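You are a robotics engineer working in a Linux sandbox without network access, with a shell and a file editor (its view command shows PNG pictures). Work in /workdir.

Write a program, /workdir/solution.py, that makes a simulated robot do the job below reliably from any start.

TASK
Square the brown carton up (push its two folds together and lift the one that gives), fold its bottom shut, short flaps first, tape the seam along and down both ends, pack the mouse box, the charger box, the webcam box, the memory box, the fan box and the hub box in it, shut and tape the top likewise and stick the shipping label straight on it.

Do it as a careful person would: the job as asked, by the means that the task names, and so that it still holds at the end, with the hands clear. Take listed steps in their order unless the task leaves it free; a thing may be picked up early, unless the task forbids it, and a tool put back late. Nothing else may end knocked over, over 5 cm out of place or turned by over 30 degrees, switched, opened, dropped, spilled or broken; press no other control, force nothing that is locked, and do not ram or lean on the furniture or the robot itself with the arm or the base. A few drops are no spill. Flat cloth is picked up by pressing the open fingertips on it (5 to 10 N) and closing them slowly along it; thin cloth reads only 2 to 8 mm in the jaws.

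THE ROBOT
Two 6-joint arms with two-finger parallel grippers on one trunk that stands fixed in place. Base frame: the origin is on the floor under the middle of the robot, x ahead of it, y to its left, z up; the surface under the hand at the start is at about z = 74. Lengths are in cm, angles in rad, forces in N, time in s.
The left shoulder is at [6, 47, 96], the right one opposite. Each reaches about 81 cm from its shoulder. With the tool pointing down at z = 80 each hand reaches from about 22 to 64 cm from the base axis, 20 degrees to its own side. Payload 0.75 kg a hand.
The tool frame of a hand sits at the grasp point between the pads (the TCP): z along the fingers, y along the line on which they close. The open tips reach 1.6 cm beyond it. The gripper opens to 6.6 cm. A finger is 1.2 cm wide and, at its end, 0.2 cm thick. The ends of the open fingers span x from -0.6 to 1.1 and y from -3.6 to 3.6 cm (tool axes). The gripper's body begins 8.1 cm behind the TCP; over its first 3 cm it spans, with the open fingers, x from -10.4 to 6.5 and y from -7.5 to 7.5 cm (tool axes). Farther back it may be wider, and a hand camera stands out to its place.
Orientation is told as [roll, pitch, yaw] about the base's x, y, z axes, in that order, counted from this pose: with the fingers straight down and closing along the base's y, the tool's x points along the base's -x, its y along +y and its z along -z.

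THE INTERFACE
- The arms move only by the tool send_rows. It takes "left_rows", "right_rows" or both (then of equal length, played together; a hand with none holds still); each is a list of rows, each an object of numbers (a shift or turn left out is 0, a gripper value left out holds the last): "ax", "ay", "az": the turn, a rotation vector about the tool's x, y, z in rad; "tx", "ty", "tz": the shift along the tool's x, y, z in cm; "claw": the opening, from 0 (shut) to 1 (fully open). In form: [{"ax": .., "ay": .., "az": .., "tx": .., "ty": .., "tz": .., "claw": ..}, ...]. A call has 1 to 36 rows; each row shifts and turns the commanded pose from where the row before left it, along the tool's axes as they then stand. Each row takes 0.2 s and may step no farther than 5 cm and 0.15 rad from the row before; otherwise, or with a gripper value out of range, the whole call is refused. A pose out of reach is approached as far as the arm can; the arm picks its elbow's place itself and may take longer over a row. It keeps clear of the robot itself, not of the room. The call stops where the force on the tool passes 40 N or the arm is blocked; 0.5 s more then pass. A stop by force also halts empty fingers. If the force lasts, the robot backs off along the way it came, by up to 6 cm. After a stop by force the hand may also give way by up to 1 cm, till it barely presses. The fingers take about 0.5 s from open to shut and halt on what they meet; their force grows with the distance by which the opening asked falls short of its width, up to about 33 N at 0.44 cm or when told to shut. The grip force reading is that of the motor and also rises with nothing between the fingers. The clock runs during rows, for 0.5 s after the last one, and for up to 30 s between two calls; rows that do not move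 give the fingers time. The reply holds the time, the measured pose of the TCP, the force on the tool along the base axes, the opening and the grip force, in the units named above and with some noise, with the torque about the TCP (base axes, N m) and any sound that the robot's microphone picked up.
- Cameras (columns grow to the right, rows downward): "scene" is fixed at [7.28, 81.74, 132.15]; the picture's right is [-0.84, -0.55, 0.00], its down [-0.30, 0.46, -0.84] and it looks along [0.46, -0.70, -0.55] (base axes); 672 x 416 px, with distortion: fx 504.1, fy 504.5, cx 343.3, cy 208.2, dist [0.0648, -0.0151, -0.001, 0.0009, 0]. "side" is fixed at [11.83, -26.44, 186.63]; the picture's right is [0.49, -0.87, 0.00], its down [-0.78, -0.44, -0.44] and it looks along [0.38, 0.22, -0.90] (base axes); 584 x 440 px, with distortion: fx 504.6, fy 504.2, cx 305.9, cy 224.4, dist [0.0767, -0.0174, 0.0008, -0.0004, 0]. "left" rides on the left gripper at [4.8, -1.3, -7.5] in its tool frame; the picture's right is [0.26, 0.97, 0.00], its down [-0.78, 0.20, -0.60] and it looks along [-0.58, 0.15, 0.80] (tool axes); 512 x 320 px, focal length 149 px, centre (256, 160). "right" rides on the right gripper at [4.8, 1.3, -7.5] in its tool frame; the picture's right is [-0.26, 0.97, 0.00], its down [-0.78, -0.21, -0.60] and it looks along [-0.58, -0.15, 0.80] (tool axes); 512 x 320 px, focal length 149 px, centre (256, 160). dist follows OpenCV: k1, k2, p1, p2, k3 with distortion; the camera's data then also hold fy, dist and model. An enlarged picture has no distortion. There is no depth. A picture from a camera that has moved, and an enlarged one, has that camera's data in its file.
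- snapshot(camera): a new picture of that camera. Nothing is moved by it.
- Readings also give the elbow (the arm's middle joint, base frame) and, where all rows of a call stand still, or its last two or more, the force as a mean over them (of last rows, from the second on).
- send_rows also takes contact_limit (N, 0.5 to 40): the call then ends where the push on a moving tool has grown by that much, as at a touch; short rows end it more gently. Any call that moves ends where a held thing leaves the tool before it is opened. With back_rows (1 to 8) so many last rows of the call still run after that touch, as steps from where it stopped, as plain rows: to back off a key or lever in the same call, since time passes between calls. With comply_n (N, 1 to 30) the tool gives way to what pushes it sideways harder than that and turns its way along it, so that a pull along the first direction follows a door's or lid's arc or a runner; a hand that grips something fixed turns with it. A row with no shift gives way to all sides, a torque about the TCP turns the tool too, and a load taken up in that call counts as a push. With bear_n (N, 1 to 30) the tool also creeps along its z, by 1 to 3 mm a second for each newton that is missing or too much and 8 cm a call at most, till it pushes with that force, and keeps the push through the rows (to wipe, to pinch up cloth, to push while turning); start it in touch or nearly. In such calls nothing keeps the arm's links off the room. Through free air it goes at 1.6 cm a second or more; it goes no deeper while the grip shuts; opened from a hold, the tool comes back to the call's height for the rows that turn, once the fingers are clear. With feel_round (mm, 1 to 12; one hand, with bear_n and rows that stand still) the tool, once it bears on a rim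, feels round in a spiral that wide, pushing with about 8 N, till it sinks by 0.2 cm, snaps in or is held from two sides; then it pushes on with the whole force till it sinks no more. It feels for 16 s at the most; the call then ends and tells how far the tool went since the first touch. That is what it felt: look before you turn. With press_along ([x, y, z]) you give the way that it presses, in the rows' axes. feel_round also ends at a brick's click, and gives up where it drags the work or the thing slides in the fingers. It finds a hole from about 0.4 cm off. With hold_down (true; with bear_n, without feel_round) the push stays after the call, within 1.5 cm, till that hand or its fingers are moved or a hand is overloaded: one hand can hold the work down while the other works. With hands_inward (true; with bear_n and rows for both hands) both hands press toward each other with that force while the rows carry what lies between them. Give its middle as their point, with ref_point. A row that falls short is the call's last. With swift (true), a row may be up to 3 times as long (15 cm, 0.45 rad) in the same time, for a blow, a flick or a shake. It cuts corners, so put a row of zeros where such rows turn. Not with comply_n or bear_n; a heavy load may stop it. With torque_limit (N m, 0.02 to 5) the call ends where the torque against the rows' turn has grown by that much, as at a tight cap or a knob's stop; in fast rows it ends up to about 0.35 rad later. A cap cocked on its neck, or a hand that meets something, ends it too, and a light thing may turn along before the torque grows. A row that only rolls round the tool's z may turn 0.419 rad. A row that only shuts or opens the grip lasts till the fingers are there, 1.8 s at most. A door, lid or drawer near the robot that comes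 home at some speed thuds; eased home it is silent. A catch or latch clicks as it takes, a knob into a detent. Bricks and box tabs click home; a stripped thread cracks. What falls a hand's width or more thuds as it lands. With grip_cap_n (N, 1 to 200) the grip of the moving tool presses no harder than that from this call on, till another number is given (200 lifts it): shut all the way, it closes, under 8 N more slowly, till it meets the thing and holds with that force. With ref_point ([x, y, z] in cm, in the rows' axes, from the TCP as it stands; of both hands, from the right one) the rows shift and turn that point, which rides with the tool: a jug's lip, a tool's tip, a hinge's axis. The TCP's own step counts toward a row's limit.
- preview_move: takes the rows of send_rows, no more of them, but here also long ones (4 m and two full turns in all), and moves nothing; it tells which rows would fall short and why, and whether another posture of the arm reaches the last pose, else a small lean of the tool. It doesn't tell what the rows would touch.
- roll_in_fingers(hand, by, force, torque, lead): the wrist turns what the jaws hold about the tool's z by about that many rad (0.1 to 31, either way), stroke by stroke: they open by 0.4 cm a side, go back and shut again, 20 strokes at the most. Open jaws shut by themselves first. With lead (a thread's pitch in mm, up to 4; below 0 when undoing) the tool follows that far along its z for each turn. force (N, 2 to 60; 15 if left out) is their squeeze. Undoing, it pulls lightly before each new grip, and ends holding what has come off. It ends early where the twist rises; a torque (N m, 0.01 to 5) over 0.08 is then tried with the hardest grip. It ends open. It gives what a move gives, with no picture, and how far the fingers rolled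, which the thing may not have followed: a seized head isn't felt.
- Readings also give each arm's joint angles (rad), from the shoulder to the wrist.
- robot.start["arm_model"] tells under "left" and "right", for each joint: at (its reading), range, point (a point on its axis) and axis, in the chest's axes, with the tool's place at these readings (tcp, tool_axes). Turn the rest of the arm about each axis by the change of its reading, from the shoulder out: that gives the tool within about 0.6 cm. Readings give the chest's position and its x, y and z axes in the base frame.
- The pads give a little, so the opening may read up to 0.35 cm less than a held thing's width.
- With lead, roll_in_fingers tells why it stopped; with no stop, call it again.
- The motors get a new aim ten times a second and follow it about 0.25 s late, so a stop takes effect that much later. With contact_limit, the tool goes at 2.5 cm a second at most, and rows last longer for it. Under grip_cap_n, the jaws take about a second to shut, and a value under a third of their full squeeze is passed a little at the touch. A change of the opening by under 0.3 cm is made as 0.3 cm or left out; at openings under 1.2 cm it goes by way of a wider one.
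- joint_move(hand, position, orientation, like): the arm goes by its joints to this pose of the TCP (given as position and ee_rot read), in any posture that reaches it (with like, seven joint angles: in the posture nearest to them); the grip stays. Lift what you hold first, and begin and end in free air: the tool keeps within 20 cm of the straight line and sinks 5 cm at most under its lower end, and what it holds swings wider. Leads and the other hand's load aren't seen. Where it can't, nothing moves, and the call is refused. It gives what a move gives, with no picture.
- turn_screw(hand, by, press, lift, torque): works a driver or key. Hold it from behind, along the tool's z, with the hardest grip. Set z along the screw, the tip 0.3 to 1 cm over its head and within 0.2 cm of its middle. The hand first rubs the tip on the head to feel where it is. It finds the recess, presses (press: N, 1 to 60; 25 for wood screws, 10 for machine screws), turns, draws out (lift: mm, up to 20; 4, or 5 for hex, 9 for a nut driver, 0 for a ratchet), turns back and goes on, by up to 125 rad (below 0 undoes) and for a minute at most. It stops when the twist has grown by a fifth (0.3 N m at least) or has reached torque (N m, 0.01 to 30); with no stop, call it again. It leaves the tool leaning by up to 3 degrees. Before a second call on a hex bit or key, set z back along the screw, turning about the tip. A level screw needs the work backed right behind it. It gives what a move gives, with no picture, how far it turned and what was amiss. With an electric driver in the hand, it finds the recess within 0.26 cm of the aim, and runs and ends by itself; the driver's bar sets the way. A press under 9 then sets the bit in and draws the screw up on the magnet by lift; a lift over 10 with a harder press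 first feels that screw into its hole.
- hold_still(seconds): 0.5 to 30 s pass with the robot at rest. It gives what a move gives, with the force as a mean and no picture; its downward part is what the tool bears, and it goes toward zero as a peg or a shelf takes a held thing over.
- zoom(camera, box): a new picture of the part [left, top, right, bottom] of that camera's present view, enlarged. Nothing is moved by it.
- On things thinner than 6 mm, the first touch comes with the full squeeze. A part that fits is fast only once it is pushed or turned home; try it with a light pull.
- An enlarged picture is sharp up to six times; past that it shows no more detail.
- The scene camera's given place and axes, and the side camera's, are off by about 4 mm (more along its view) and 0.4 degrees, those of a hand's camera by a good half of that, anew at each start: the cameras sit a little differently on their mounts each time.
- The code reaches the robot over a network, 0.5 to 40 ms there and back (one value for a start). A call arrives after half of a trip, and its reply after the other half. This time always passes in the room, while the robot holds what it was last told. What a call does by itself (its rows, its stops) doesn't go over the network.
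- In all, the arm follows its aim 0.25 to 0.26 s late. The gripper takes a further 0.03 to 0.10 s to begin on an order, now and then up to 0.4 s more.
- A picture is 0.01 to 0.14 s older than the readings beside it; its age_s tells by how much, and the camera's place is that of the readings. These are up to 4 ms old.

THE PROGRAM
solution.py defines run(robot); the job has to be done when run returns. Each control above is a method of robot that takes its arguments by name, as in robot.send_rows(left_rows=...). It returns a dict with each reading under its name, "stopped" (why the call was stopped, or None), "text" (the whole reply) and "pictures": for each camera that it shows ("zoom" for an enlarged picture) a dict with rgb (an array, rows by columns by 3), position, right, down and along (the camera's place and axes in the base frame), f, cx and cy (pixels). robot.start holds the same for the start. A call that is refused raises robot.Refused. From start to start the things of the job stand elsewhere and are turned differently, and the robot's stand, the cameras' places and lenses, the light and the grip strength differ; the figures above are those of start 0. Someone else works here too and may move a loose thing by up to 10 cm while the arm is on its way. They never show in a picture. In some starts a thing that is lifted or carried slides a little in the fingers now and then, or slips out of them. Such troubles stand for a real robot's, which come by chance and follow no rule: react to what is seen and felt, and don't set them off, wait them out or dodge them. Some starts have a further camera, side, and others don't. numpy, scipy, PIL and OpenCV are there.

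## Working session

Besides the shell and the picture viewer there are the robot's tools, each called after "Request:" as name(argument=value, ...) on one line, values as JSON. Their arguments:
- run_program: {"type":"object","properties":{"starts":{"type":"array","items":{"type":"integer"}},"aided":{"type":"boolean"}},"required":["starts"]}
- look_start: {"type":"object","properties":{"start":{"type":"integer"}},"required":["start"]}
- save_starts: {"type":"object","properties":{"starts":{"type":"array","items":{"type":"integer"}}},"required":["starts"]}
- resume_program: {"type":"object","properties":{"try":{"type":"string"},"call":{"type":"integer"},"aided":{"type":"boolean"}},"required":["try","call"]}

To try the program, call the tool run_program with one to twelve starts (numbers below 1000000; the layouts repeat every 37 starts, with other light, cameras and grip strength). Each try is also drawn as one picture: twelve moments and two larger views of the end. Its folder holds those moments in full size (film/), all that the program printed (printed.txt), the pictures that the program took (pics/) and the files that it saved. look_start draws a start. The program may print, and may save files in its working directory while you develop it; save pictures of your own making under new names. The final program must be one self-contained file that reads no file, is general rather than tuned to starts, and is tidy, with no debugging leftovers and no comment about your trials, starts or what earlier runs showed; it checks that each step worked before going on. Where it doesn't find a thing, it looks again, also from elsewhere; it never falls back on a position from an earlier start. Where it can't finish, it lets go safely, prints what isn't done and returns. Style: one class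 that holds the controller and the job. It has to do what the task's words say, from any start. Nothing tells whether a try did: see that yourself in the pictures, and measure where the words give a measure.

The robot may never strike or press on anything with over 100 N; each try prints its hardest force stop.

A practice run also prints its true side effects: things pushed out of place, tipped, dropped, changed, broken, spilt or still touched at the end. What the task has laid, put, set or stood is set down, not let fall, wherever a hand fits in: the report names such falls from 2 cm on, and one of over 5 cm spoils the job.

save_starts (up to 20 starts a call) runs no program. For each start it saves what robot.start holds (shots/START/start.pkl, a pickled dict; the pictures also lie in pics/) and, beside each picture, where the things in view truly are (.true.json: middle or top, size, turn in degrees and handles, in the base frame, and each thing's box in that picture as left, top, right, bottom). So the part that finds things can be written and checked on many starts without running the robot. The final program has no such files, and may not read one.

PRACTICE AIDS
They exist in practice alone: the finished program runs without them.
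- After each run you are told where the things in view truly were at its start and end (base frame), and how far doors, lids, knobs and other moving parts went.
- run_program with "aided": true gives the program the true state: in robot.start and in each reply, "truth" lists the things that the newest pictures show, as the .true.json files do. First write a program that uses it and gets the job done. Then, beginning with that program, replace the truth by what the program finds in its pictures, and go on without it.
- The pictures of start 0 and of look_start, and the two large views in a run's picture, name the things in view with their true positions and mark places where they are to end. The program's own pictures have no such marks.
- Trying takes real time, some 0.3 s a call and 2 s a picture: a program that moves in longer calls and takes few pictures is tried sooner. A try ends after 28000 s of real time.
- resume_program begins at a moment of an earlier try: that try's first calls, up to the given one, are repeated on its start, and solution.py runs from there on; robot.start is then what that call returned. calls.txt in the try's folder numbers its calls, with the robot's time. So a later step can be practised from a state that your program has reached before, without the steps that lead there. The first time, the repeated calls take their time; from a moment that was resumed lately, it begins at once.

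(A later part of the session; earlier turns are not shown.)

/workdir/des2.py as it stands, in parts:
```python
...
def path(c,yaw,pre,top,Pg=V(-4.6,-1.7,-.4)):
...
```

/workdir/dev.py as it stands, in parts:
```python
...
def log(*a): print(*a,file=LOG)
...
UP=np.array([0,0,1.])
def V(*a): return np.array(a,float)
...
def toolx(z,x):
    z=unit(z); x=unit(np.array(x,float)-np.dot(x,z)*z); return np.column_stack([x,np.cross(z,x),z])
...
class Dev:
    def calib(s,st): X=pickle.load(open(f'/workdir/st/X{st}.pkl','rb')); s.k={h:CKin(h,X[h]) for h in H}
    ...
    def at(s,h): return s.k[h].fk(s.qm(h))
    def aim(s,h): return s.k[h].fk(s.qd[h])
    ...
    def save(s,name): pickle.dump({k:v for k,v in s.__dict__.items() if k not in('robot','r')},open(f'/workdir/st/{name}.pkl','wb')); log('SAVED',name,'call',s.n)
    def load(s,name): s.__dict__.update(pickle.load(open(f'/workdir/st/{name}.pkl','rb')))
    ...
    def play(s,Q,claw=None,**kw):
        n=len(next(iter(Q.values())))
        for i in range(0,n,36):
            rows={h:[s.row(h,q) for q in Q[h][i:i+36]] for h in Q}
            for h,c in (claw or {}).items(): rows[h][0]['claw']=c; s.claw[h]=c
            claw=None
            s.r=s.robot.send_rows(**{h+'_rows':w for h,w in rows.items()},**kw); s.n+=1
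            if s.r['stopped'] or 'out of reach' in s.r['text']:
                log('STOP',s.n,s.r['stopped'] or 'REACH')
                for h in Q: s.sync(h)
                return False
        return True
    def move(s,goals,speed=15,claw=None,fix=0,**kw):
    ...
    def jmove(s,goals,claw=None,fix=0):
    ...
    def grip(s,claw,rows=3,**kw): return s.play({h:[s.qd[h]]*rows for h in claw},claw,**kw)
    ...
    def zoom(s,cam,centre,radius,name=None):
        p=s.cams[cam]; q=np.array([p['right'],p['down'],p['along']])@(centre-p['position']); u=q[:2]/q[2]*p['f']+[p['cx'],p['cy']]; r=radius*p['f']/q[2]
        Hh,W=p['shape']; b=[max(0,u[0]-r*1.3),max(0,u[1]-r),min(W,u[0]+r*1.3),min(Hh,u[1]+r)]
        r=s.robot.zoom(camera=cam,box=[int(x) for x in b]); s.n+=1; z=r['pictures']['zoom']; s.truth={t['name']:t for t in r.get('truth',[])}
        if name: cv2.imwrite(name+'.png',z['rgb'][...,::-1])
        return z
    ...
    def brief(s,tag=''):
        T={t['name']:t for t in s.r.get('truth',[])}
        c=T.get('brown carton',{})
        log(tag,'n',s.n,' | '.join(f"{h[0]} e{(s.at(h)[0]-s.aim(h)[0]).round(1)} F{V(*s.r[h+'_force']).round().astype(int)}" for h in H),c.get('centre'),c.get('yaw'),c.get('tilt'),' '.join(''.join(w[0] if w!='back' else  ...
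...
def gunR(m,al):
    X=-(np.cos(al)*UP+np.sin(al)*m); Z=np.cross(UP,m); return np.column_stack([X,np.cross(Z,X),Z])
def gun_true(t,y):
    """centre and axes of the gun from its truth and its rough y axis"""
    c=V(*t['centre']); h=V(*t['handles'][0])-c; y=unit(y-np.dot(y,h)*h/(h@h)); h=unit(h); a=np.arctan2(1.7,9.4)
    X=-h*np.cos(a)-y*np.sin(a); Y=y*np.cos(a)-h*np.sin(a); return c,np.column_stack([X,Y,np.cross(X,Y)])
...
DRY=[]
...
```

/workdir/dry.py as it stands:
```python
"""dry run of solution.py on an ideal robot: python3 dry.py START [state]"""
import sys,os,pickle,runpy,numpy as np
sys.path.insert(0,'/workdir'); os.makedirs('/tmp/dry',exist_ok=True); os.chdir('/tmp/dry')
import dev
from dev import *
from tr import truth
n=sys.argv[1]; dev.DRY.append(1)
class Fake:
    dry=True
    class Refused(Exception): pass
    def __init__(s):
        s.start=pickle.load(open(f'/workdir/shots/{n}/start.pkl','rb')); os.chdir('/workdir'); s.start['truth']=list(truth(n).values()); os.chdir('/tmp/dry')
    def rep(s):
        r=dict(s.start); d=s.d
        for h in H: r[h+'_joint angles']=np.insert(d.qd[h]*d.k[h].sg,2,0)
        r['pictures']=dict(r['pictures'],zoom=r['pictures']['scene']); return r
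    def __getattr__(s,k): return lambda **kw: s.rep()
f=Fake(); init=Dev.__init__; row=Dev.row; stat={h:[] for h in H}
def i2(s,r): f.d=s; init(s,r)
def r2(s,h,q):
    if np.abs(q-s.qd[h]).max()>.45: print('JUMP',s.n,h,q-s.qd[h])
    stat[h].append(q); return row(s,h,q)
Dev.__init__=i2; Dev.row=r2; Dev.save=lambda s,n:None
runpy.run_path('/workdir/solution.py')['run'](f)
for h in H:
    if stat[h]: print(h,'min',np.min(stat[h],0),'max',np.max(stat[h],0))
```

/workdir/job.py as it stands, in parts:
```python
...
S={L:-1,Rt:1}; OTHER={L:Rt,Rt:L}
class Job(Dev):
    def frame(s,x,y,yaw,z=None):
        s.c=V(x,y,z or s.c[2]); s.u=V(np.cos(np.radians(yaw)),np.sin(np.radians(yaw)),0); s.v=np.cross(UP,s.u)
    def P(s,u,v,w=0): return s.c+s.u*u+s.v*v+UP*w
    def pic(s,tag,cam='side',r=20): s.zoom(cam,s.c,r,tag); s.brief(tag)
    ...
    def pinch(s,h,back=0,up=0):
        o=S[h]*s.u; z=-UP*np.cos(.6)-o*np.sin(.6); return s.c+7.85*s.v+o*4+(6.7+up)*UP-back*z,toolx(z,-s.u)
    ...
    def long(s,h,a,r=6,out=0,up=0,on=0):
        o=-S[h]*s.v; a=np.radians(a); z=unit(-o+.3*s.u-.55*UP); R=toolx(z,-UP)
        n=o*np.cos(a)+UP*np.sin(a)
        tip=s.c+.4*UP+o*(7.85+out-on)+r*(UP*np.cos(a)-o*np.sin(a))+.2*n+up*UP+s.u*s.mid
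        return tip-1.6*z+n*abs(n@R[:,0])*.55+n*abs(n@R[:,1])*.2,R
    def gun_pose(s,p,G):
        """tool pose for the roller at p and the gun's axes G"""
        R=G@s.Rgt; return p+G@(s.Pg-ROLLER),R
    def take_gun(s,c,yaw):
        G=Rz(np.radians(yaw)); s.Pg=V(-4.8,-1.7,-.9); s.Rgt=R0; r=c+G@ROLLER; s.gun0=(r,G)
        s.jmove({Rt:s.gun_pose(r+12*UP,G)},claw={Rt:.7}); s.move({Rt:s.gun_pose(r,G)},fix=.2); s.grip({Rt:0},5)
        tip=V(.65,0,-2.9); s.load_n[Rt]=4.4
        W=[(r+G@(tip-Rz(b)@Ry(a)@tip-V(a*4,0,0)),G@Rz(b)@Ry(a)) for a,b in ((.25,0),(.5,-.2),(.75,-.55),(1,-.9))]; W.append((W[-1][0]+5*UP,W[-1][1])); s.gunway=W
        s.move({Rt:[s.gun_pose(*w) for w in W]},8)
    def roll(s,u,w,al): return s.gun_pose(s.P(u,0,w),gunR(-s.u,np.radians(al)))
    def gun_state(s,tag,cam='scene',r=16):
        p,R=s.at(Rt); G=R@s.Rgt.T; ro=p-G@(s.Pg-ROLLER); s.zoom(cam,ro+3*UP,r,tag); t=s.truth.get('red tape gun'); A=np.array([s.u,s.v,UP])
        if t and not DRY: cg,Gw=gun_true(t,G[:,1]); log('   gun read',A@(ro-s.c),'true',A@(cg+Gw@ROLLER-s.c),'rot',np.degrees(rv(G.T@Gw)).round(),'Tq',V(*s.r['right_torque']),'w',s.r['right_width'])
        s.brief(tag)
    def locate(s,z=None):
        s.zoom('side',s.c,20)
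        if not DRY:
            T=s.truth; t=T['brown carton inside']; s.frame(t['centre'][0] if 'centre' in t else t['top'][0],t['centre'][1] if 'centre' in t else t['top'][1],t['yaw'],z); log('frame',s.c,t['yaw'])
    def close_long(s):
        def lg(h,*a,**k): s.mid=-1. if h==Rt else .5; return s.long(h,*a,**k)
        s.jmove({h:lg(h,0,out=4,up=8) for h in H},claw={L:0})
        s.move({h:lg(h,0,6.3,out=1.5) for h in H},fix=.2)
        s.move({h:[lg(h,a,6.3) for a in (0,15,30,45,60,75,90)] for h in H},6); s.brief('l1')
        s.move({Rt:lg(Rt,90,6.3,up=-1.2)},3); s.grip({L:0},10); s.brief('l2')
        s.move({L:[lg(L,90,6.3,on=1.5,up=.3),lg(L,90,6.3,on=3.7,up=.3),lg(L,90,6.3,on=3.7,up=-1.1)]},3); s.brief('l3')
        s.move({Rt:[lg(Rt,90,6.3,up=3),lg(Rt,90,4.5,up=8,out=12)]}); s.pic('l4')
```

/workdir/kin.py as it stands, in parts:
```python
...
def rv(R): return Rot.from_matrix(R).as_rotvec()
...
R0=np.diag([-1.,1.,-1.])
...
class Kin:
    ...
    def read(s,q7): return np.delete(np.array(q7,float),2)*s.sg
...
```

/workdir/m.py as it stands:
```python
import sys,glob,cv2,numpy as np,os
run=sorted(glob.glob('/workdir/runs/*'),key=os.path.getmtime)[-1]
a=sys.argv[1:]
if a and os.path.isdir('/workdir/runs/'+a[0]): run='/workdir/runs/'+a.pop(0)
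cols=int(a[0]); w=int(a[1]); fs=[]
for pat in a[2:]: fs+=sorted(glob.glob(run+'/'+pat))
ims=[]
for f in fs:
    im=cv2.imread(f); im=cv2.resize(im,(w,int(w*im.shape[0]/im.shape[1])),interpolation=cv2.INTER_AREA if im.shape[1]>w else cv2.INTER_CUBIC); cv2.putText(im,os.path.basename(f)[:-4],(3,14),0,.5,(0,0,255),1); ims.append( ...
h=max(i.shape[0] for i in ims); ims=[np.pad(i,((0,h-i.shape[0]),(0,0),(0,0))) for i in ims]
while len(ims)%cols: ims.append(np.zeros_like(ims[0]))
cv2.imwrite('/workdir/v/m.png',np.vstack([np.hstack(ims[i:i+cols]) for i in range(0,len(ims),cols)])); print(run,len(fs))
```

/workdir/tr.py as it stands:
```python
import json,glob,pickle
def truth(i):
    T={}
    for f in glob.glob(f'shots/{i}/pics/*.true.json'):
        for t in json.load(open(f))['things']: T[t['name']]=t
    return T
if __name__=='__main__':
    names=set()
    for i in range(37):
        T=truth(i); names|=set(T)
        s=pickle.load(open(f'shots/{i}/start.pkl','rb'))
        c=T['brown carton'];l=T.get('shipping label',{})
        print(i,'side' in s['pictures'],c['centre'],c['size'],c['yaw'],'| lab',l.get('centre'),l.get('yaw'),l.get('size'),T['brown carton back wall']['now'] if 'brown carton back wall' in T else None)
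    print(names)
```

View /workdir/v/m.png

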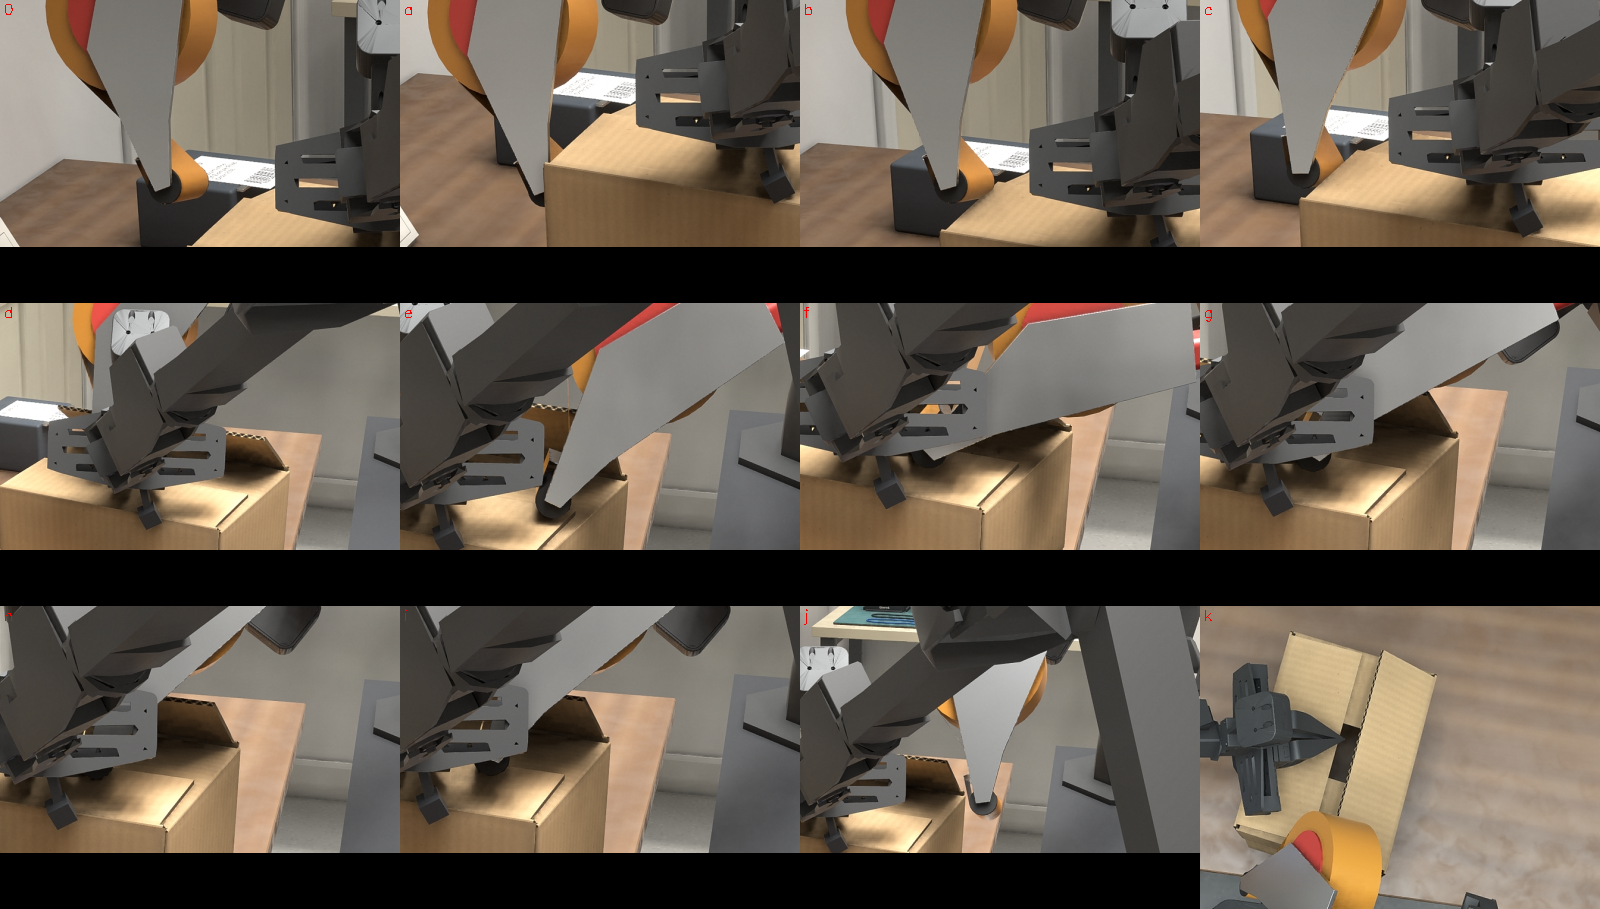

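```bash
cd /workdir
python3 - <<'E'
s=open('dev.py').read()
s=s.replace("for h,c in (claw or {}).items(): rows[h][0]['claw']=c; s.claw[h]=c","""for h,c in (claw or {}).items():
                if isinstance(c,tuple):
                    for w,k in zip(rows[h],np.linspace(*c,len(rows[h])+1)[1:]): w['claw']=float(k)
                    c=c[1]
                else: rows[h][0]['claw']=c
                s.claw[h]=c""")
open('dev.py','w').write(s)
s=open('job.py').read()
s=s[:s.index("    def close_long")]+'''    def post(s,tip,lean,gap=0,back=.3):
        """left hand, outer fingertip at tip, closing across the seam"""
        z=-UP*np.cos(lean)-s.v*np.sin(lean); y=s.v*np.cos(lean)-UP*np.sin(lean); z=z*np.cos(back)+s.u*np.sin(back)
        R=toolx(z,s.u); return tip-1.6*z-y*(gap/2+.1)+UP*.55*np.sin(back),R
    def close_long(s):
        s.mid=-2; r=5
        def lf(a,out=0,up=0): a=np.radians(a); return s.P(s.mid,7.85+out-r*np.sin(a)+.3*np.cos(a),.4+r*np.cos(a)+.2*np.sin(a)+up)
        s.jmove({L:s.post(lf(0,4,8),.6),Rt:s.long(Rt,0,out=4,up=8)},claw={L:0})
        s.move({L:s.post(lf(0,1.5),.6),Rt:s.long(Rt,0,r,out=1.5)},fix=.2)
        A=(0,15,30,45,60,75,90)
        s.move({L:[s.post(lf(a,up=-a/90),.6) for a in A],Rt:[s.long(Rt,a,r,up=-a/90) for a in A]},6); s.brief('l1')
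        s.move({L:s.post(lf(90,up=-1),.3,4.6)},4,claw={L:(0,4.6/6.6)}); s.brief('l2')
        s.move({Rt:[s.long(Rt,90,r,up=2,out=1),s.long(Rt,90,4.5,up=8,out=12)]}); s.brief('l3')
        s.move({L:s.post(lf(90,up=-2.2),0,4.6)},4); s.pic('l4')
    def regauge(s):
        if DRY: return
        p,R=s.at(Rt); s.zoom('scene',p-8*UP,20); cg,Gw=gun_true(s.truth['red tape gun'],(R@s.Rgt.T)[:,1]); s.Rgt=Gw.T@R; s.Pg=Gw.T@(p-cg); log('gauge',s.Pg,np.degrees(rv(s.Rgt@R0)))
'''
s=s.replace("s.Pg=V(-4.8,-1.7,-.9)","s.Pg=V(-4.8,-1.7,0)").replace("(.75,-.55),(1,-.9))","(.75,-.55),(1,-.9),(1.3,-1.1))")
open('job.py','w').write(s)
E
cat > solution.py <<'E'
import sys; sys.path.insert(0,'/workdir')
from job import *
def run(robot):
    d=Job(robot); d.load('t2'); d.calib(4)
    d.jmove({Rt:(V(35,-30,110),d.aim(Rt)[1])})
    W=[d.pinch(L,0,1.5)]
    for f in (.33,.66,1): d.frame(39+f,-2.6-9*f,-95+95*f); W.append(d.pinch(L,0,1.5))
    d.move({L:W+[d.pinch(L)]},8); d.grip({L:.7}); d.move({L:d.pinch(L,10)}); d.locate()
    d.close_long(); d.save('t3')
    d.take_gun(V(42.6,-42.5,76.9),-3); d.locate(92.45)
    d.move({Rt:[d.gun_pose(V(52,-26,92),gunR(-d.u,.17)),d.roll(13.8,3,10)]},10); d.regauge(); d.move({Rt:d.roll(13.8,3,10)},fix=.2); d.gun_state('0',r=9); d.save('t4')
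    al=3
    d.move({Rt:[d.roll(13.8,0,al),d.roll(13.3,-6,al)]},6)
    d.move({Rt:d.roll(10,-6,al)},2); d.move({Rt:d.roll(10,-3,al)},2); d.gun_state('a',r=9)
    d.move({Rt:[d.roll(10,.3,al),d.roll(10.5,2.2,al),d.roll(8.5,2.2,10)]},2.5); d.gun_state('b',r=9)
    d.move({Rt:[d.roll(8.5,-.7,10),d.roll(5,-.7,10)]},2.5); d.gun_state('c',r=9)
    d.move({L:[d.post(d.P(-2,2.85,2),0,4.6),d.post(d.P(-1,5.8,2),.9),d.post(d.P(-1,5.8,-2),.9)]},7,claw={L:0}); d.brief('held')
    d.move({Rt:d.roll(-10,-.7,10)},4); d.gun_state('d',r=12); d.save('t5')
    d.move({Rt:[d.roll(-11,.5,10),d.roll(-12.5,1,10),d.roll(-14,1,15)]},2.5); d.move({Rt:[d.roll(-14,0,35),d.roll(-14,-.7,60)]},8); d.gun_state('e',r=9)
    d.move({Rt:[d.roll(-10.3,-.7,60),d.roll(-10.3,-6,60)]},2.5); d.gun_state('f',r=9); d.save('t6')
    for n,al in (('g',42),('h',25)):
        d.move({Rt:d.roll(-11.5,-6,al)},5); d.gun_state(n,r=9)
    d.move({Rt:d.roll(-16,-6,25)},3); d.gun_state('i',r=9)
    d.move({Rt:d.roll(-16,4,25)},6); d.gun_state('j',r=12); d.pic('k',r=16)
E
python3 dry.py 4 2>&1 | tail -3
```

```text
    if not s.k[h].ok(q): raise RuntimeError(f'unreachable {h} {p} {R[:,2]} {q}')
                         ^^^^^^^^^^^^^^^^^^^^^^^^^^^^^^^^^^^^^^^^^^^^^^^^^^^^^^^
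RuntimeError: unreachable left [ 37.53 -10.67  93.47] [ 0.3  -0.24 -0.92] [-1.1   1.    0.4   0.09  1.35  1.97]
```

```bash
cd /workdir && python3 - <<'E'
s=open('job.py').read()
a=s.index("    def post("); b=s.index("    def regauge")
s=s[:a]+'''    def post(s,h,tip,lean=1.):
        """shut fingers leaning out to their own side, flat face down"""
        z=-UP*np.cos(lean)+S[h]*s.v*np.sin(lean); return tip-1.6*z,toolx(z,s.u)
    def close_long(s):
        s.mid=-2
        def lf(h,a,r,out=0,up=0): a=np.radians(a); return s.post(h,s.P(s.mid,-S[h]*(7.85+out-r*np.sin(a)+.3*np.cos(a)),.4+r*np.cos(a)+.35*np.sin(a)+up))
        s.jmove({h:lf(h,0,5,4,8) for h in H},claw={L:0})
        s.move({h:lf(h,0,5,1.5) for h in H},fix=.2)
        A=(0,15,30,45,60,75,90)
        s.move({L:[lf(L,a,5+a/90,up=-a/120) for a in A],Rt:[lf(Rt,a,5-a/200,up=-a/50) for a in A]},6); s.brief('l1')
        s.move({L:[lf(L,90,7.5,up=-.3),lf(L,90,9.2,up=-.3)]},3); s.brief('l2')
        s.move({L:lf(L,90,9.2,up=-2.3),Rt:lf(Rt,90,4.5,up=1)},3)
        s.move({Rt:lf(Rt,90,4.5,up=8,out=12)}); s.pic('l4')
'''+s[b:]
open('job.py','w').write(s)
s=open('solution.py').read()
s=s.replace("[d.post(d.P(-2,2.85,2),0,4.6),d.post(d.P(-1,5.8,2),.9),d.post(d.P(-1,5.8,-2),.9)]},7,claw={L:0})","[d.post(L,d.P(-2,-1.3,1.5)),d.post(L,d.P(-2,5.5,1.5)),d.post(L,d.P(-2,5.5,-2))]},7)")
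open('solution.py','w').write(s)
E
python3 dry.py 4 2>&1 | tail -3
```

```text
    if not s.k[h].ok(q): raise RuntimeError(f'unreachable {h} {p} {R[:,2]} {q}')
                         ^^^^^^^^^^^^^^^^^^^^^^^^^^^^^^^^^^^^^^^^^^^^^^^^^^^^^^^
RuntimeError: unreachable left [ 38.     0.23 100.73] [-0.   -0.84 -0.54] [-0.73  0.33  1.61 -1.2   0.73  3.08]
```

```bash
cd /workdir && sed -i 's/return tip-1.6\*z,toolx(z,s.u)/return tip-1.6*z,toolx(z,-s.u)/' job.py && python3 dry.py 4 2>&1 | tail -3
```

```text
left min [-1.3   0.24  0.71 -1.44  0.57 -1.3 ] max [-0.67  0.74  1.63  0.5   1.59  1.01]
right min [-0.23 -0.43  0.76 -0.09  0.57 -0.83] max [1.28 1.02 2.73 2.66 2.17 1.35]
```

Request:
resume_program(try="042_start4", call=163, aided=true)

```text
start 4: the program ran to its end; ended at 449 s after 48 calls; force stops 0; side effects: parcel back bottom is still touched; parcel gun is still touched; picture: runs/052_start4/film.png
truly, at the start (base frame, cm): brown carton middle [44.5, 1.3, 74.2], turned -91.0 degrees; mouse box middle [33.2, 18.3, 75.9], turned -71.0 degrees; brown carton inside top [40.0, 1.3, 82.3], turned -91.0 degrees; charger box middle [42.4, 34.0, 75.7], turned -69.0 degrees; webcam box middle [63.4, 16.1, 76.3], turned -46.0 degrees; memory box middle [45.3, 21.3, 75.0], turned 156.0 degrees; fan box middle [65.4, -11.1, 75.2], turned 79.0 degrees; hub box middle [55.2, 27.7, 75.2], turned -3.0 degrees; shipping label middle [64.2, -56.7, 81.5], turned -97.0 degrees; brown carton back bottom flap middle [35.2, -14.6, 75.1], turned to 0.0 degrees (shut 90.0, open 0.0); brown carton back wall middle [44.3, -14.7, 75.1], turned to 178.0 degrees (shut 90.0, open 0.0); brown carton front bottom flap middle [35.3, 1.4, 74.2], turned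 to 0.0 degrees (shut 90.0, open 0.0); brown carton left bottom flap middle [35.8, 4.4, 74.8], turned to 0.0 degrees (shut 90.0, open 0.0); brown carton left wall middle [44.5, 4.3, 74.8], turned to 2.0 degrees (shut 90.0, open 0.0); brown carton back top flap middle [53.4, -14.8, 75.1], turned to 0.0 degrees (shut 90.0, open 0.0); brown carton left top flap middle [53.3, 4.2, 74.8], turned to 0.0 degrees (shut 90.0, open 0.0)
truly, at the end (base frame, cm): brown carton middle [40.0, -19.8, 87.1], turned -1.0 degrees; mouse box middle [32.8, 18.7, 75.9], turned -70.0 degrees; brown carton inside top [40.1, -11.7, 91.6], turned -1.0 degrees; charger box middle [42.4, 34.0, 75.7], turned -69.0 degrees; webcam box middle [63.4, 16.2, 76.3], turned -47.0 degrees; memory box middle [45.3, 21.3, 75.0], turned 156.0 degrees; fan box middle [65.4, -11.1, 75.2], turned 79.0 degrees; hub box middle [55.2, 27.7, 75.2], turned -3.0 degrees; shipping label middle [64.2, -56.7, 81.5], turned -97.0 degrees; brown carton back bottom flap middle [40.2, -7.5, 92.2], turned to 90.3 degrees (shut 90.0, open 0.0); brown carton back wall middle [40.2, -3.5, 87.1], turned to 90.1 degrees (shut 90.0, open 0.0); red tape gun middle [22.4, -11.1, 110.7], turned 1.0 degrees; brown carton left bottom flap middle [33.0, -11.5, 91.8], turned to 90.0 degrees (shut 90.0, open 0.0); brown carton front bottom flap middle [40.0, -15.8, 92.2], turned to 90.1 degrees (shut 90.0, open 0.0); brown carton right bottom flap middle [47.2, -11.8, 91.8], turned to 90.0 degrees (shut 90.0, open 0.0); brown carton left wall middle [28.9, -11.5, 87.1], turned to 89.9 degrees (shut 90.0, open 0.0)
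truly, parts that move: brown carton back bottom flap turns from 90 (shut) to 0 (open) degrees: 0 at the start, -1.1 to 90.3 on the way, 90.3 at the end; brown carton back wall turns from 90 (shut) to 0 (open) degrees: 178 at the start, 90.1 to 178 on the way, 90.1 at the end; brown carton front bottom flap turns from 90 (shut) to 0 (open) degrees: 0 at the start, 0 to 90.3 on the way, 90.1 at the end; brown carton left bottom flap turns from 90 (shut) to 0 (open) degrees: 0 at the start, 0 to 90 on the way, 90 at the end; brown carton left wall turns from 90 (shut) to 0 (open) degrees: 2 at the start, 2 to 89.9 on the way, 89.9 at the end; brown carton back top flap turns from 90 (shut) to 0 (open) degrees: 0 at the start, 0 to 0 on the way, 0 at the end; brown carton left top flap turns from 90 (shut) to 0 (open) degrees: 0 at the start, 0 to 0.6 on the way, 0.6 at the end; brown carton right bottom flap turns from 90 (shut) to 0 (open) degrees: 82.8 at the start, 82.6 to 90 on the way, 90 at the end
```

```bash
cd /workdir && ./lg | cut -c1-220; python3 m.py 4 400 l4.png '[a-k].png'
```

```text
frame [ 39.4 -11.6  91.8] 0.0
l1 n 171 l e[0.5 0.1 0.9] F[-3  5  5] | r e[0.6 0.2 1.8] F[ 0 -3 18] [40.0, -19.3, 87.1] -1.0 90 kbf=87 kw=90 fbf=90 lbf=90 lw=90 rbf=90 rw=90
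l2 n 172 l e[0.3 0.2 0.6] F[-5  8  4] | r e[0.6 0.2 1.7] F[-1 -3 18] [40.0, -19.3, 87.1] -1.0 90 kbf=85 kw=90 fbf=90 lbf=90 lw=90 rbf=90 rw=90
l4 n 175 l e[ 0.2 -0.3  2. ] F[ 3 -2 13] | r e[-0.   0.2 -0. ] F[ 0  0 -4] [40.0, -19.6, 87.1] -1.0 90 kbf=88 kw=90 fbf=90 lbf=90 lw=90 rbf=90 rw=90
SAVED t3 call 175
frame [ 40.1  -11.5   92.45] -1.0
gauge [-5.05 -1.61 -0.13] [ 0.   -1.16  0.1 ]
   gun read [13.74 -0.03  3.01] true [13.96 -0.05  2.91] rot [0. 0. 1.] Tq [-0.06  0.11  0.04] w 2.18
0 n 186 l e[ 0.2 -0.3  2. ] F[-1  2 12] | r e[-0.1 -0.1  0. ] F[10  4 -4] [40.0, -19.7, 87.1] -1.0 90 kbf=88 kw=90 fbf=90 lbf=90 lw=90 rbf=90
SAVED t4 call 186
   gun read [11.39 -0.37 -3.3 ] true [12.52 -0.04 -3.41] rot [0. 1. 3.] Tq [ 0.11 -0.58  0.19] w 2.21
a n 190 l e[ 0.2 -0.3  2. ] F[ 0  1 13] | r e[ 0.5 -0.4 -0.2] F[ 4  0 -8] [39.9, -19.7, 87.1] -1.0 90 kbf=88 kw=90 fbf=90 lbf=90 lw=90 rbf=90
   gun read [8.48 0.12 2.04] true [8.56 0.07 1.86] rot [0. 0. 0.] Tq [-0.07  0.14  0.06] w 2.18
b n 192 l e[ 0.2 -0.3  2. ] F[ 1  1 12] | r e[ 0.2  0.  -0.2] F[ 8  3 -4] [39.9, -19.7, 87.1] -1.0 90 kbf=88 kw=90 fbf=90 lbf=90 lw=90 rbf=90
   gun read [5.68 0.56 1.31] true [5.7  0.43 1.07] rot [-0. -0.  0.] Tq [-0.03 -0.12  0.14] w 2.18
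c n 194 l e[ 0.2 -0.3  2. ] F[ 0  0 13] | r e[ 0.  -0.2  2. ] F[7 3 4] [39.9, -19.7, 87.1] -1.0 90 kbf=90 kw=90 fbf=90 lbf=90 lw=90 rbf=90
held n 195 l e[ 0.  -0.3  1.9] F[-1  1 12] | r e[-0.1 -0.1  2. ] F[6 2 3] [39.9, -19.8, 87.1] -1.0 90 kbf=90 kw=90 fbf=90 lbf=90 lw=90 rbf=90
   gun read [-9.28  0.74  1.36] true [-9.45  0.38  1.09] rot [ 0. -1. -0.] Tq [ 0.03 -0.18  0.15] w 2.18
d n 197 l e[ 0.1 -0.3  1.8] F[-1  1 14] | r e[ 0.1 -0.2  2. ] F[5 3 6] [39.9, -19.8, 87.1] -1.0 90 kbf=90 kw=90 fbf=90 lbf=90 lw=90 rbf=90
SAVED t5 call 197
   gun read [-14.12   0.17  -0.73] true [-14.1   -0.23  -0.89] rot [-0. -1.  0.] Tq [-0.09  0.3  -0.01] w 2.18
e n 200 l e[ 0.1 -0.3  1.8] F[-2  2 15] | r e[0.2 0.  0.3] F[1 0 0] [39.9, -19.8, 87.1] -1.0 90 kbf=90 kw=90 fbf=90 lbf=90 lw=90 rbf=90
   gun read [-10.96   0.27  -6.37] true [-12.55  -0.17  -8.48] rot [ 0. -1. -7.] Tq [-0.18  0.8   0.05] w 2.31
f n 202 l e[ 0.1 -0.3  1.8] F[ 0  1 14] | r e[-0.1 -0.   0.3] F[-3  2  1] [40.0, -19.8, 87.1] -1.0 90 kbf=90 kw=90 fbf=90 lbf=90 lw=90 rbf=90
SAVED t6 call 202
   gun read [-11.74   0.23  -5.95] true [-13.9   -0.08  -7.51] rot [ 0. -1. -7.] Tq [0.14 0.39 0.08] w 2.31
g n 204 l e[ 0.1 -0.3  1.8] F[-2  1 14] | r e[ 0.  -0.   0.2] F[-3  0 -8] [40.0, -19.8, 87.1] -1.0 90 kbf=90 kw=90 fbf=90 lbf=90 lw=90 rbf=90
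   gun read [-12.91   0.86  -5.24] true [-15.42   0.14  -6.04] rot [ 0. -2. -7.] Tq [-0.15  0.77 -0.16] w 2.31
h n 206 l e[ 0.1 -0.3  1.8] F[-1  1 12] | r e[-0.8  0.2  0.9] F[-11  -3   3] [40.0, -19.8, 87.1] -1.0 90 kbf=90 kw=90 fbf=90 lbf=90 lw=90 rbf=90
   gun read [-15.99   0.15  -5.89] true [-17.6    0.16  -6.67] rot [-0.  0. -5.] Tq [0.1  0.16 0.13] w 2.24
i n 208 l e[ 0.1 -0.3  1.8] F[-2  2 14] | r e[ 0.3 -0.   0.2] F[ 5  5 -7] [40.0, -19.8, 87.1] -1.0 90 kbf=90 kw=90 fbf=90 lbf=90 lw=90 rbf=90
   gun read [-16.21   0.23   3.96] true [-17.72   0.21   3.23] rot [ 0. -0. -5.] Tq [0.07 0.22 0.1 ] w 2.24
j n 210 l e[ 0.1 -0.3  1.8] F[-1  1 13] | r e[0.1 0.  0. ] F[ 1  1 -7] [40.0, -19.8, 87.1] -1.0 90 kbf=90 kw=90 fbf=90 lbf=90 lw=90 rbf=90
k n 211 l e[ 0.1 -0.3  1.8] F[-1  1 13] | r e[0.1 0.  0. ] F[ 1  1 -7] [40.0, -19.8, 87.1] -1.0 90 kbf=90 kw=90 fbf=90 lbf=90 lw=90 rbf=90
/workdir/runs/052_start4 12
```

View /workdir/v/m.png

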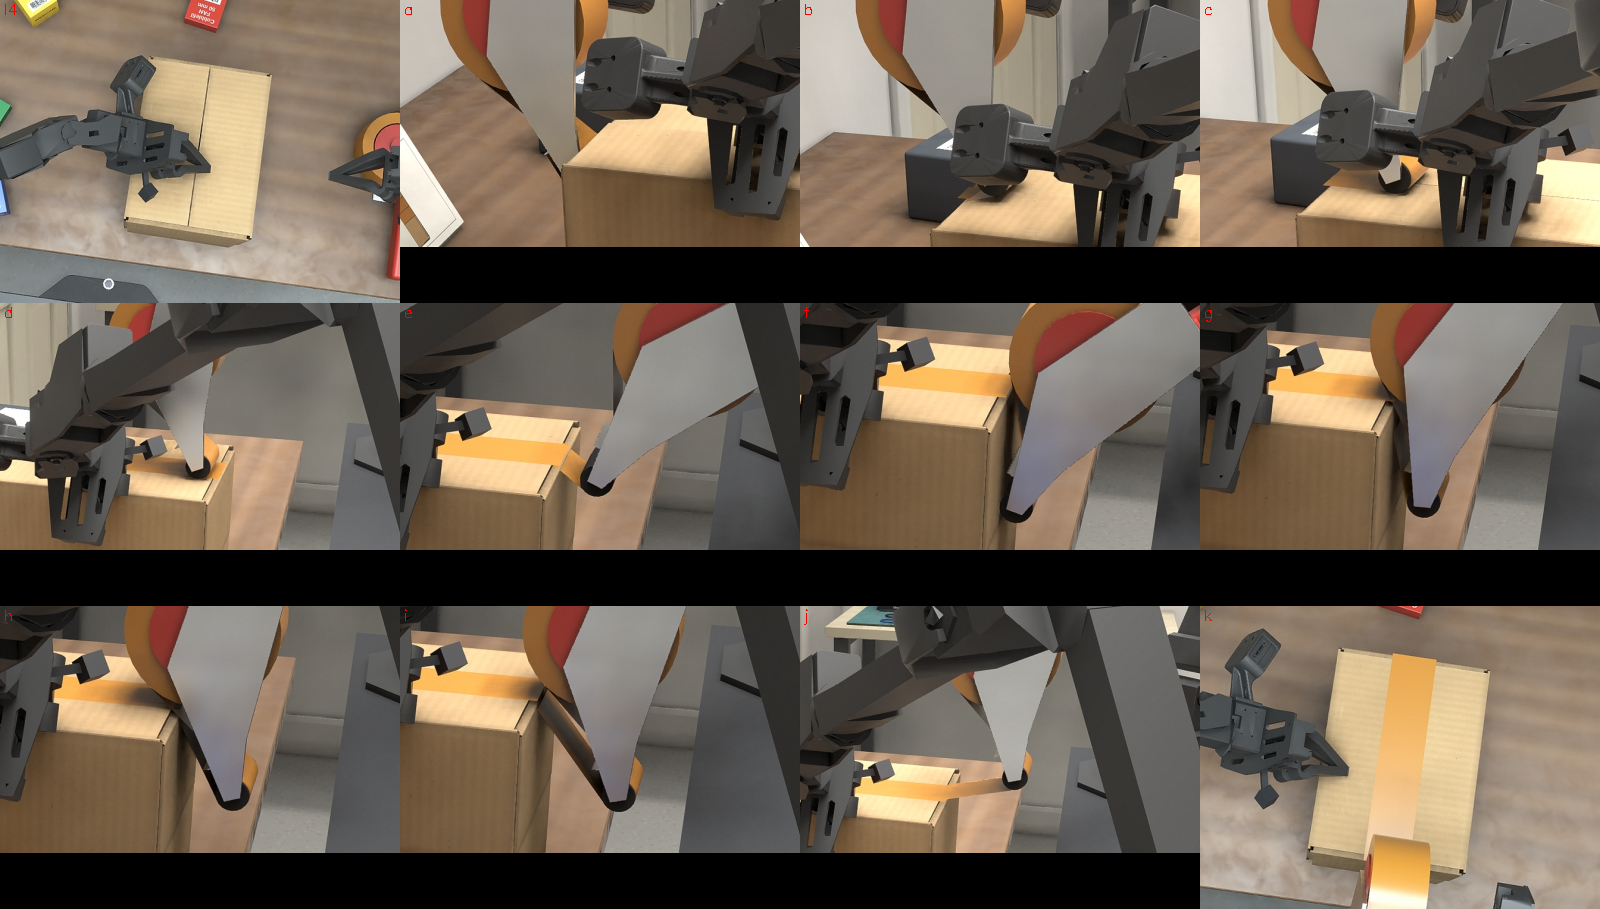

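```bash
cd /workdir && cp solution.py s_tape.py
cat > solution.py <<'E'
import sys; sys.path.insert(0,'/workdir')
from job import *
def run(robot):
    d=Job(robot); d.load('t4'); d.calib(4)
    al=-2
    d.move({Rt:[d.roll(13.3,0,3),d.roll(13,-5.5,3)]},6)
    d.move({Rt:d.roll(8.8,-5.5,al)},2); d.move({Rt:d.roll(8.8,-3,al)},2); d.gun_state('a',r=9)
    d.move({Rt:[d.roll(8.8,0,al),d.roll(10,2.2,3),d.roll(7,2.2,10)]},2.5); d.gun_state('b',r=9)
    d.move({Rt:[d.roll(7,-.7,10),d.roll(5,-.7,10)]},2.5); d.gun_state('c',r=9)
    d.move({L:[d.post(L,d.P(-2,-1.3,1.5)),d.post(L,d.P(-2,5.5,1.5)),d.post(L,d.P(-2,5.5,-2))]},7)
    d.move({Rt:d.roll(-10.5,-.7,10)},4); d.save('t5')
    d.move({Rt:[d.roll(-11,.5,10),d.roll(-12.5,1,10),d.roll(-14,1,15)]},2.5); d.move({Rt:[d.roll(-14,0,35),d.roll(-13.5,-.7,70)]},8)
    d.move({Rt:d.roll(-10.5,-.3,70)},2.5); d.gun_state('d',r=9)
    d.move({Rt:d.roll(-9,0,70)},2.5); d.gun_state('e',r=9)
    d.move({Rt:d.roll(-9,-2,70)},2.5); d.gun_state('f',r=9); d.save('t6')
    d.move({Rt:d.roll(-14,-2,70)},2.5); d.regauge(); d.move({Rt:d.roll(-15,-4.5,60)},2.5); d.gun_state('g',r=9)
    for n,al in (('h',25),('i',5)):
        d.move({Rt:d.roll(-13.7,-4.5,al)},5); d.gun_state(n,r=9)
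    d.move({Rt:d.roll(-17,4,25)},6); d.gun_state('j',r=12); d.pic('k',r=16)
E
python3 dry.py 4 2>&1 | tail -3
```

```text
left min [-0.9   0.52  1.2  -1.4   0.58 -0.22] max [-0.8   0.71  1.54 -1.13  0.66  0.17]
right min [ 0.34 -0.47  1.12  1.51  0.66 -1.14] max [1.45 0.66 2.76 2.93 1.26 1.38]
```

Request:
resume_program(try="052_start4", call=186, aided=true)

```text
start 4: the program ran to its end; ended at 453 s after 29 calls; force stops 0; side effects: parcel back bottom is still touched; parcel gun is still touched; picture: runs/053_start4/film.png
truly, at the start (base frame, cm): brown carton middle [44.5, 1.3, 74.2], turned -91.0 degrees; mouse box middle [33.2, 18.3, 75.9], turned -71.0 degrees; brown carton inside top [40.0, 1.3, 82.3], turned -91.0 degrees; charger box middle [42.4, 34.0, 75.7], turned -69.0 degrees; webcam box middle [63.4, 16.1, 76.3], turned -46.0 degrees; memory box middle [45.3, 21.3, 75.0], turned 156.0 degrees; fan box middle [65.4, -11.1, 75.2], turned 79.0 degrees; hub box middle [55.2, 27.7, 75.2], turned -3.0 degrees; shipping label middle [64.2, -56.7, 81.5], turned -97.0 degrees; brown carton back bottom flap middle [35.2, -14.6, 75.1], turned to 0.0 degrees (shut 90.0, open 0.0); brown carton back wall middle [44.3, -14.7, 75.1], turned to 178.0 degrees (shut 90.0, open 0.0); brown carton front bottom flap middle [35.3, 1.4, 74.2], turned to 0.0 degrees (shut 90.0, open 0.0); brown carton left bottom flap middle [35.8, 4.4, 74.8], turned to 0.0 degrees (shut 90.0, open 0.0); brown carton left wall middle [44.5, 4.3, 74.8], turned to 2.0 degrees (shut 90.0, open 0.0); brown carton back top flap middle [53.4, -14.8, 75.1], turned to 0.0 degrees (shut 90.0, open 0.0); brown carton left top flap middle [53.3, 4.2, 74.8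], turned to 0.0 degrees (shut 90.0, open 0.0)
truly, at the end (base frame, cm): brown carton middle [40.0, -19.8, 87.1], turned -1.0 degrees; mouse box middle [32.8, 18.7, 75.9], turned -70.0 degrees; brown carton inside top [40.1, -11.6, 91.6], turned -1.0 degrees; charger box middle [42.4, 34.0, 75.7], turned -69.0 degrees; webcam box middle [63.4, 16.2, 76.3], turned -47.0 degrees; memory box middle [45.3, 21.3, 75.0], turned 156.0 degrees; fan box middle [65.4, -11.1, 75.2], turned 79.0 degrees; hub box middle [55.2, 27.7, 75.2], turned -3.0 degrees; shipping label middle [64.2, -56.7, 81.5], turned -97.0 degrees; brown carton back bottom flap middle [40.2, -7.5, 92.2], turned to 90.3 degrees (shut 90.0, open 0.0); brown carton back wall middle [40.2, -3.4, 87.1], turned to 90.1 degrees (shut 90.0, open 0.0); red tape gun middle [22.3, -11.0, 111.8], turned 0.0 degrees; brown carton left bottom flap middle [33.0, -11.5, 91.8], turned to 90.0 degrees (shut 90.0, open 0.0); brown carton front bottom flap middle [40.0, -15.7, 92.2], turned to 90.2 degrees (shut 90.0, open 0.0); brown carton right bottom flap middle [47.2, -11.7, 91.8], turned to 90.0 degrees (shut 90.0, open 0.0); brown carton left wall middle [28.9, -11.4, 87.1], turned to 89.9 degrees (shut 90.0, open 0.0)
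truly, parts that move: brown carton back bottom flap turns from 90 (shut) to 0 (open) degrees: 0 at the start, -1.1 to 90.3 on the way, 90.3 at the end; brown carton back wall turns from 90 (shut) to 0 (open) degrees: 178 at the start, 90.1 to 178 on the way, 90.1 at the end; brown carton front bottom flap turns from 90 (shut) to 0 (open) degrees: 0 at the start, 0 to 90.3 on the way, 90.2 at the end; brown carton left bottom flap turns from 90 (shut) to 0 (open) degrees: 0 at the start, 0 to 90 on the way, 90 at the end; brown carton left wall turns from 90 (shut) to 0 (open) degrees: 2 at the start, 2 to 89.9 on the way, 89.9 at the end; brown carton back top flap turns from 90 (shut) to 0 (open) degrees: 0 at the start, 0 to 0 on the way, 0 at the end; brown carton left top flap turns from 90 (shut) to 0 (open) degrees: 0 at the start, 0 to 0.6 on the way, 0.6 at the end; brown carton right bottom flap turns from 90 (shut) to 0 (open) degrees: 82.8 at the start, 82.6 to 90 on the way, 90 at the end
```

```bash
cd /workdir && ./lg | cut -c1-180; python3 m.py 4 400 '[d-k].png'
```

```text
   gun read [10.23 -0.28 -3.29] true [12.53  0.   -3.73] rot [0. 1. 6.] Tq [ 0.13 -0.69  0.16] w 2.31
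a n 190 l e[ 0.2 -0.3  2. ] F[ 0  1 12] | r e[ 0.4 -0.3 -0.1] F[ 6  0 -8] [39.9, -19.7, 87.1] -1.0 90 kbf=88 kw=90 fbf=90 lbf=90 lw=90 rbf=90
   gun read [6.93 0.19 2.05] true [7.2  0.45 1.74] rot [0. 1. 1.] Tq [-0.05  0.14  0.11] w 2.18
b n 192 l e[ 0.2 -0.3  2. ] F[-1  2 13] | r e[ 0.2  0.1 -0.2] F[ 8  4 -4] [39.9, -19.7, 87.1] -1.0 90 kbf=88 kw=90 fbf=90 lbf=90 lw=90 rbf=90
   gun read [5.6  0.6  1.45] true [5.59 0.69 1.08] rot [-0.  0. -0.] Tq [ 0.02 -0.13  0.18] w 2.18
c n 194 l e[ 0.2 -0.3  2. ] F[ 0  1 12] | r e[-0.1 -0.1  2.1] F[8 3 5] [39.9, -19.7, 87.1] -1.0 90 kbf=90 kw=90 fbf=90 lbf=90 lw=90 rbf=90
SAVED t5 call 196
   gun read [-11.44   0.61  -0.57] true [-12.5    0.    -2.47] rot [ 0. -2. -6.] Tq [-0.16  0.82 -0.08] w 2.28
d n 200 l e[ 0.1 -0.3  1.9] F[-1  0 13] | r e[-0.5  0.1  0.4] F[-7 -4 -1] [39.9, -19.8, 87.1] -1.0 90 kbf=90 kw=90 fbf=90 lbf=90 lw=90 rbf=90
   gun read [-10.09   0.78  -0.3 ] true [-12.48   0.28  -3.81] rot [  0.  -1. -12.] Tq [-0.01  0.96 -0.07] w 2.44
e n 202 l e[ 0.1 -0.3  1.9] F[ 0  1 14] | r e[-0.6  0.2  0.5] F[-9 -4 -1] [40.0, -19.8, 87.1] -1.0 90 kbf=90 kw=90 fbf=90 lbf=90 lw=90 rbf=90
   gun read [-9.99  0.46 -2.54] true [-12.43  -0.08  -5.85] rot [  0.  -1. -11.] Tq [-0.19  0.95  0.05] w 2.44
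f n 204 l e[ 0.1 -0.3  1.9] F[-1  1 13] | r e[-0.4  0.1  0.4] F[-5  2  1] [40.0, -19.8, 87.1] -1.0 90 kbf=90 kw=90 fbf=90 lbf=90 lw=90 rbf=90
SAVED t6 call 204
gauge [-5.3  -1.4  -0.25] [ 0.04 -0.38 11.77]
   gun read [-15.22   0.22  -4.67] true [-15.21   0.07  -4.59] rot [-0. -1.  0.] Tq [ 0.18  0.33 -0.06] w 2.44
g n 208 l e[ 0.2 -0.3  1.8] F[-2  1 14] | r e[0.1 0.1 0.2] F[ -1  -1 -10] [40.0, -19.8, 87.1] -1.0 90 kbf=90 kw=90 fbf=90 lbf=90 lw=90 rbf=90
   gun read [-14.01   0.29  -4.33] true [-13.18   0.31  -4.16] rot [-0. -0.  2.] Tq [-0.09  0.26 -0.17] w 2.38
h n 210 l e[ 0.2 -0.3  1.8] F[-2  1 14] | r e[-0.   0.   0.2] F[-5 -3 -4] [40.0, -19.8, 87.1] -1.0 90 kbf=90 kw=90 fbf=90 lbf=90 lw=90 rbf=90
   gun read [-15.04   0.67  -3.51] true [-14.22   0.41  -3.68] rot [-0. -1.  2.] Tq [-0.16  0.89 -0.18] w 2.38
i n 212 l e[ 0.2 -0.3  1.8] F[ 0 -1 13] | r e[-0.6  0.2  0.9] F[-10  -1   1] [40.0, -19.8, 87.1] -1.0 90 kbf=90 kw=90 fbf=90 lbf=90 lw=90 rbf=90
   gun read [-17.23   0.07   4.01] true [-14.76   0.19   4.64] rot [-0. -0.  7.] Tq [0.05 0.3  0.07] w 2.24
j n 214 l e[ 0.2 -0.3  1.8] F[-1  1 14] | r e[0.  0.  0.1] F[ 1  0 -8] [40.0, -19.8, 87.1] -1.0 90 kbf=90 kw=90 fbf=90 lbf=90 lw=90 rbf=90
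k n 215 l e[ 0.2 -0.3  1.8] F[-1  1 14] | r e[0.  0.  0.1] F[ 1  0 -8] [40.0, -19.8, 87.1] -1.0 90 kbf=90 kw=90 fbf=90 lbf=90 lw=90 rbf=90
/workdir/runs/053_start4 8
```

View /workdir/v/m.png

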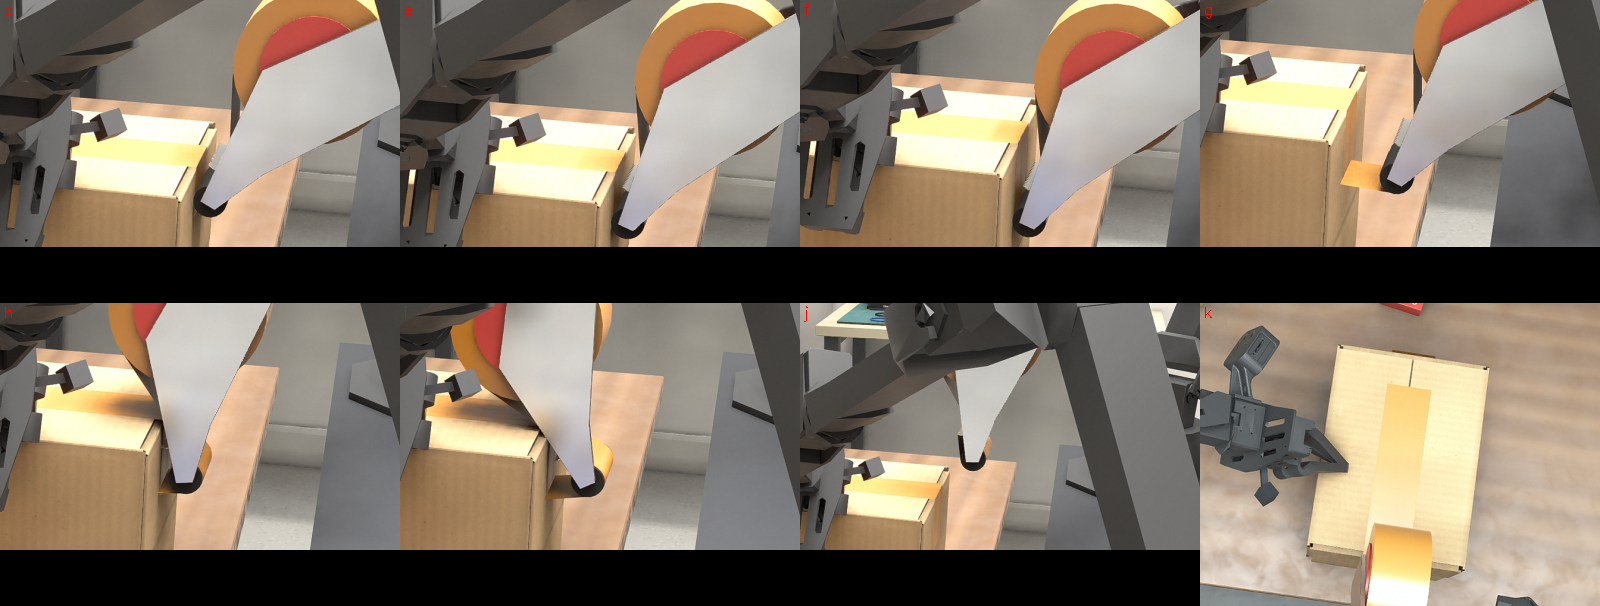

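```bash
cd /workdir && python3 m.py 3 540 b.png i.png j.png
```

```text
/workdir/runs/053_start4 3
```

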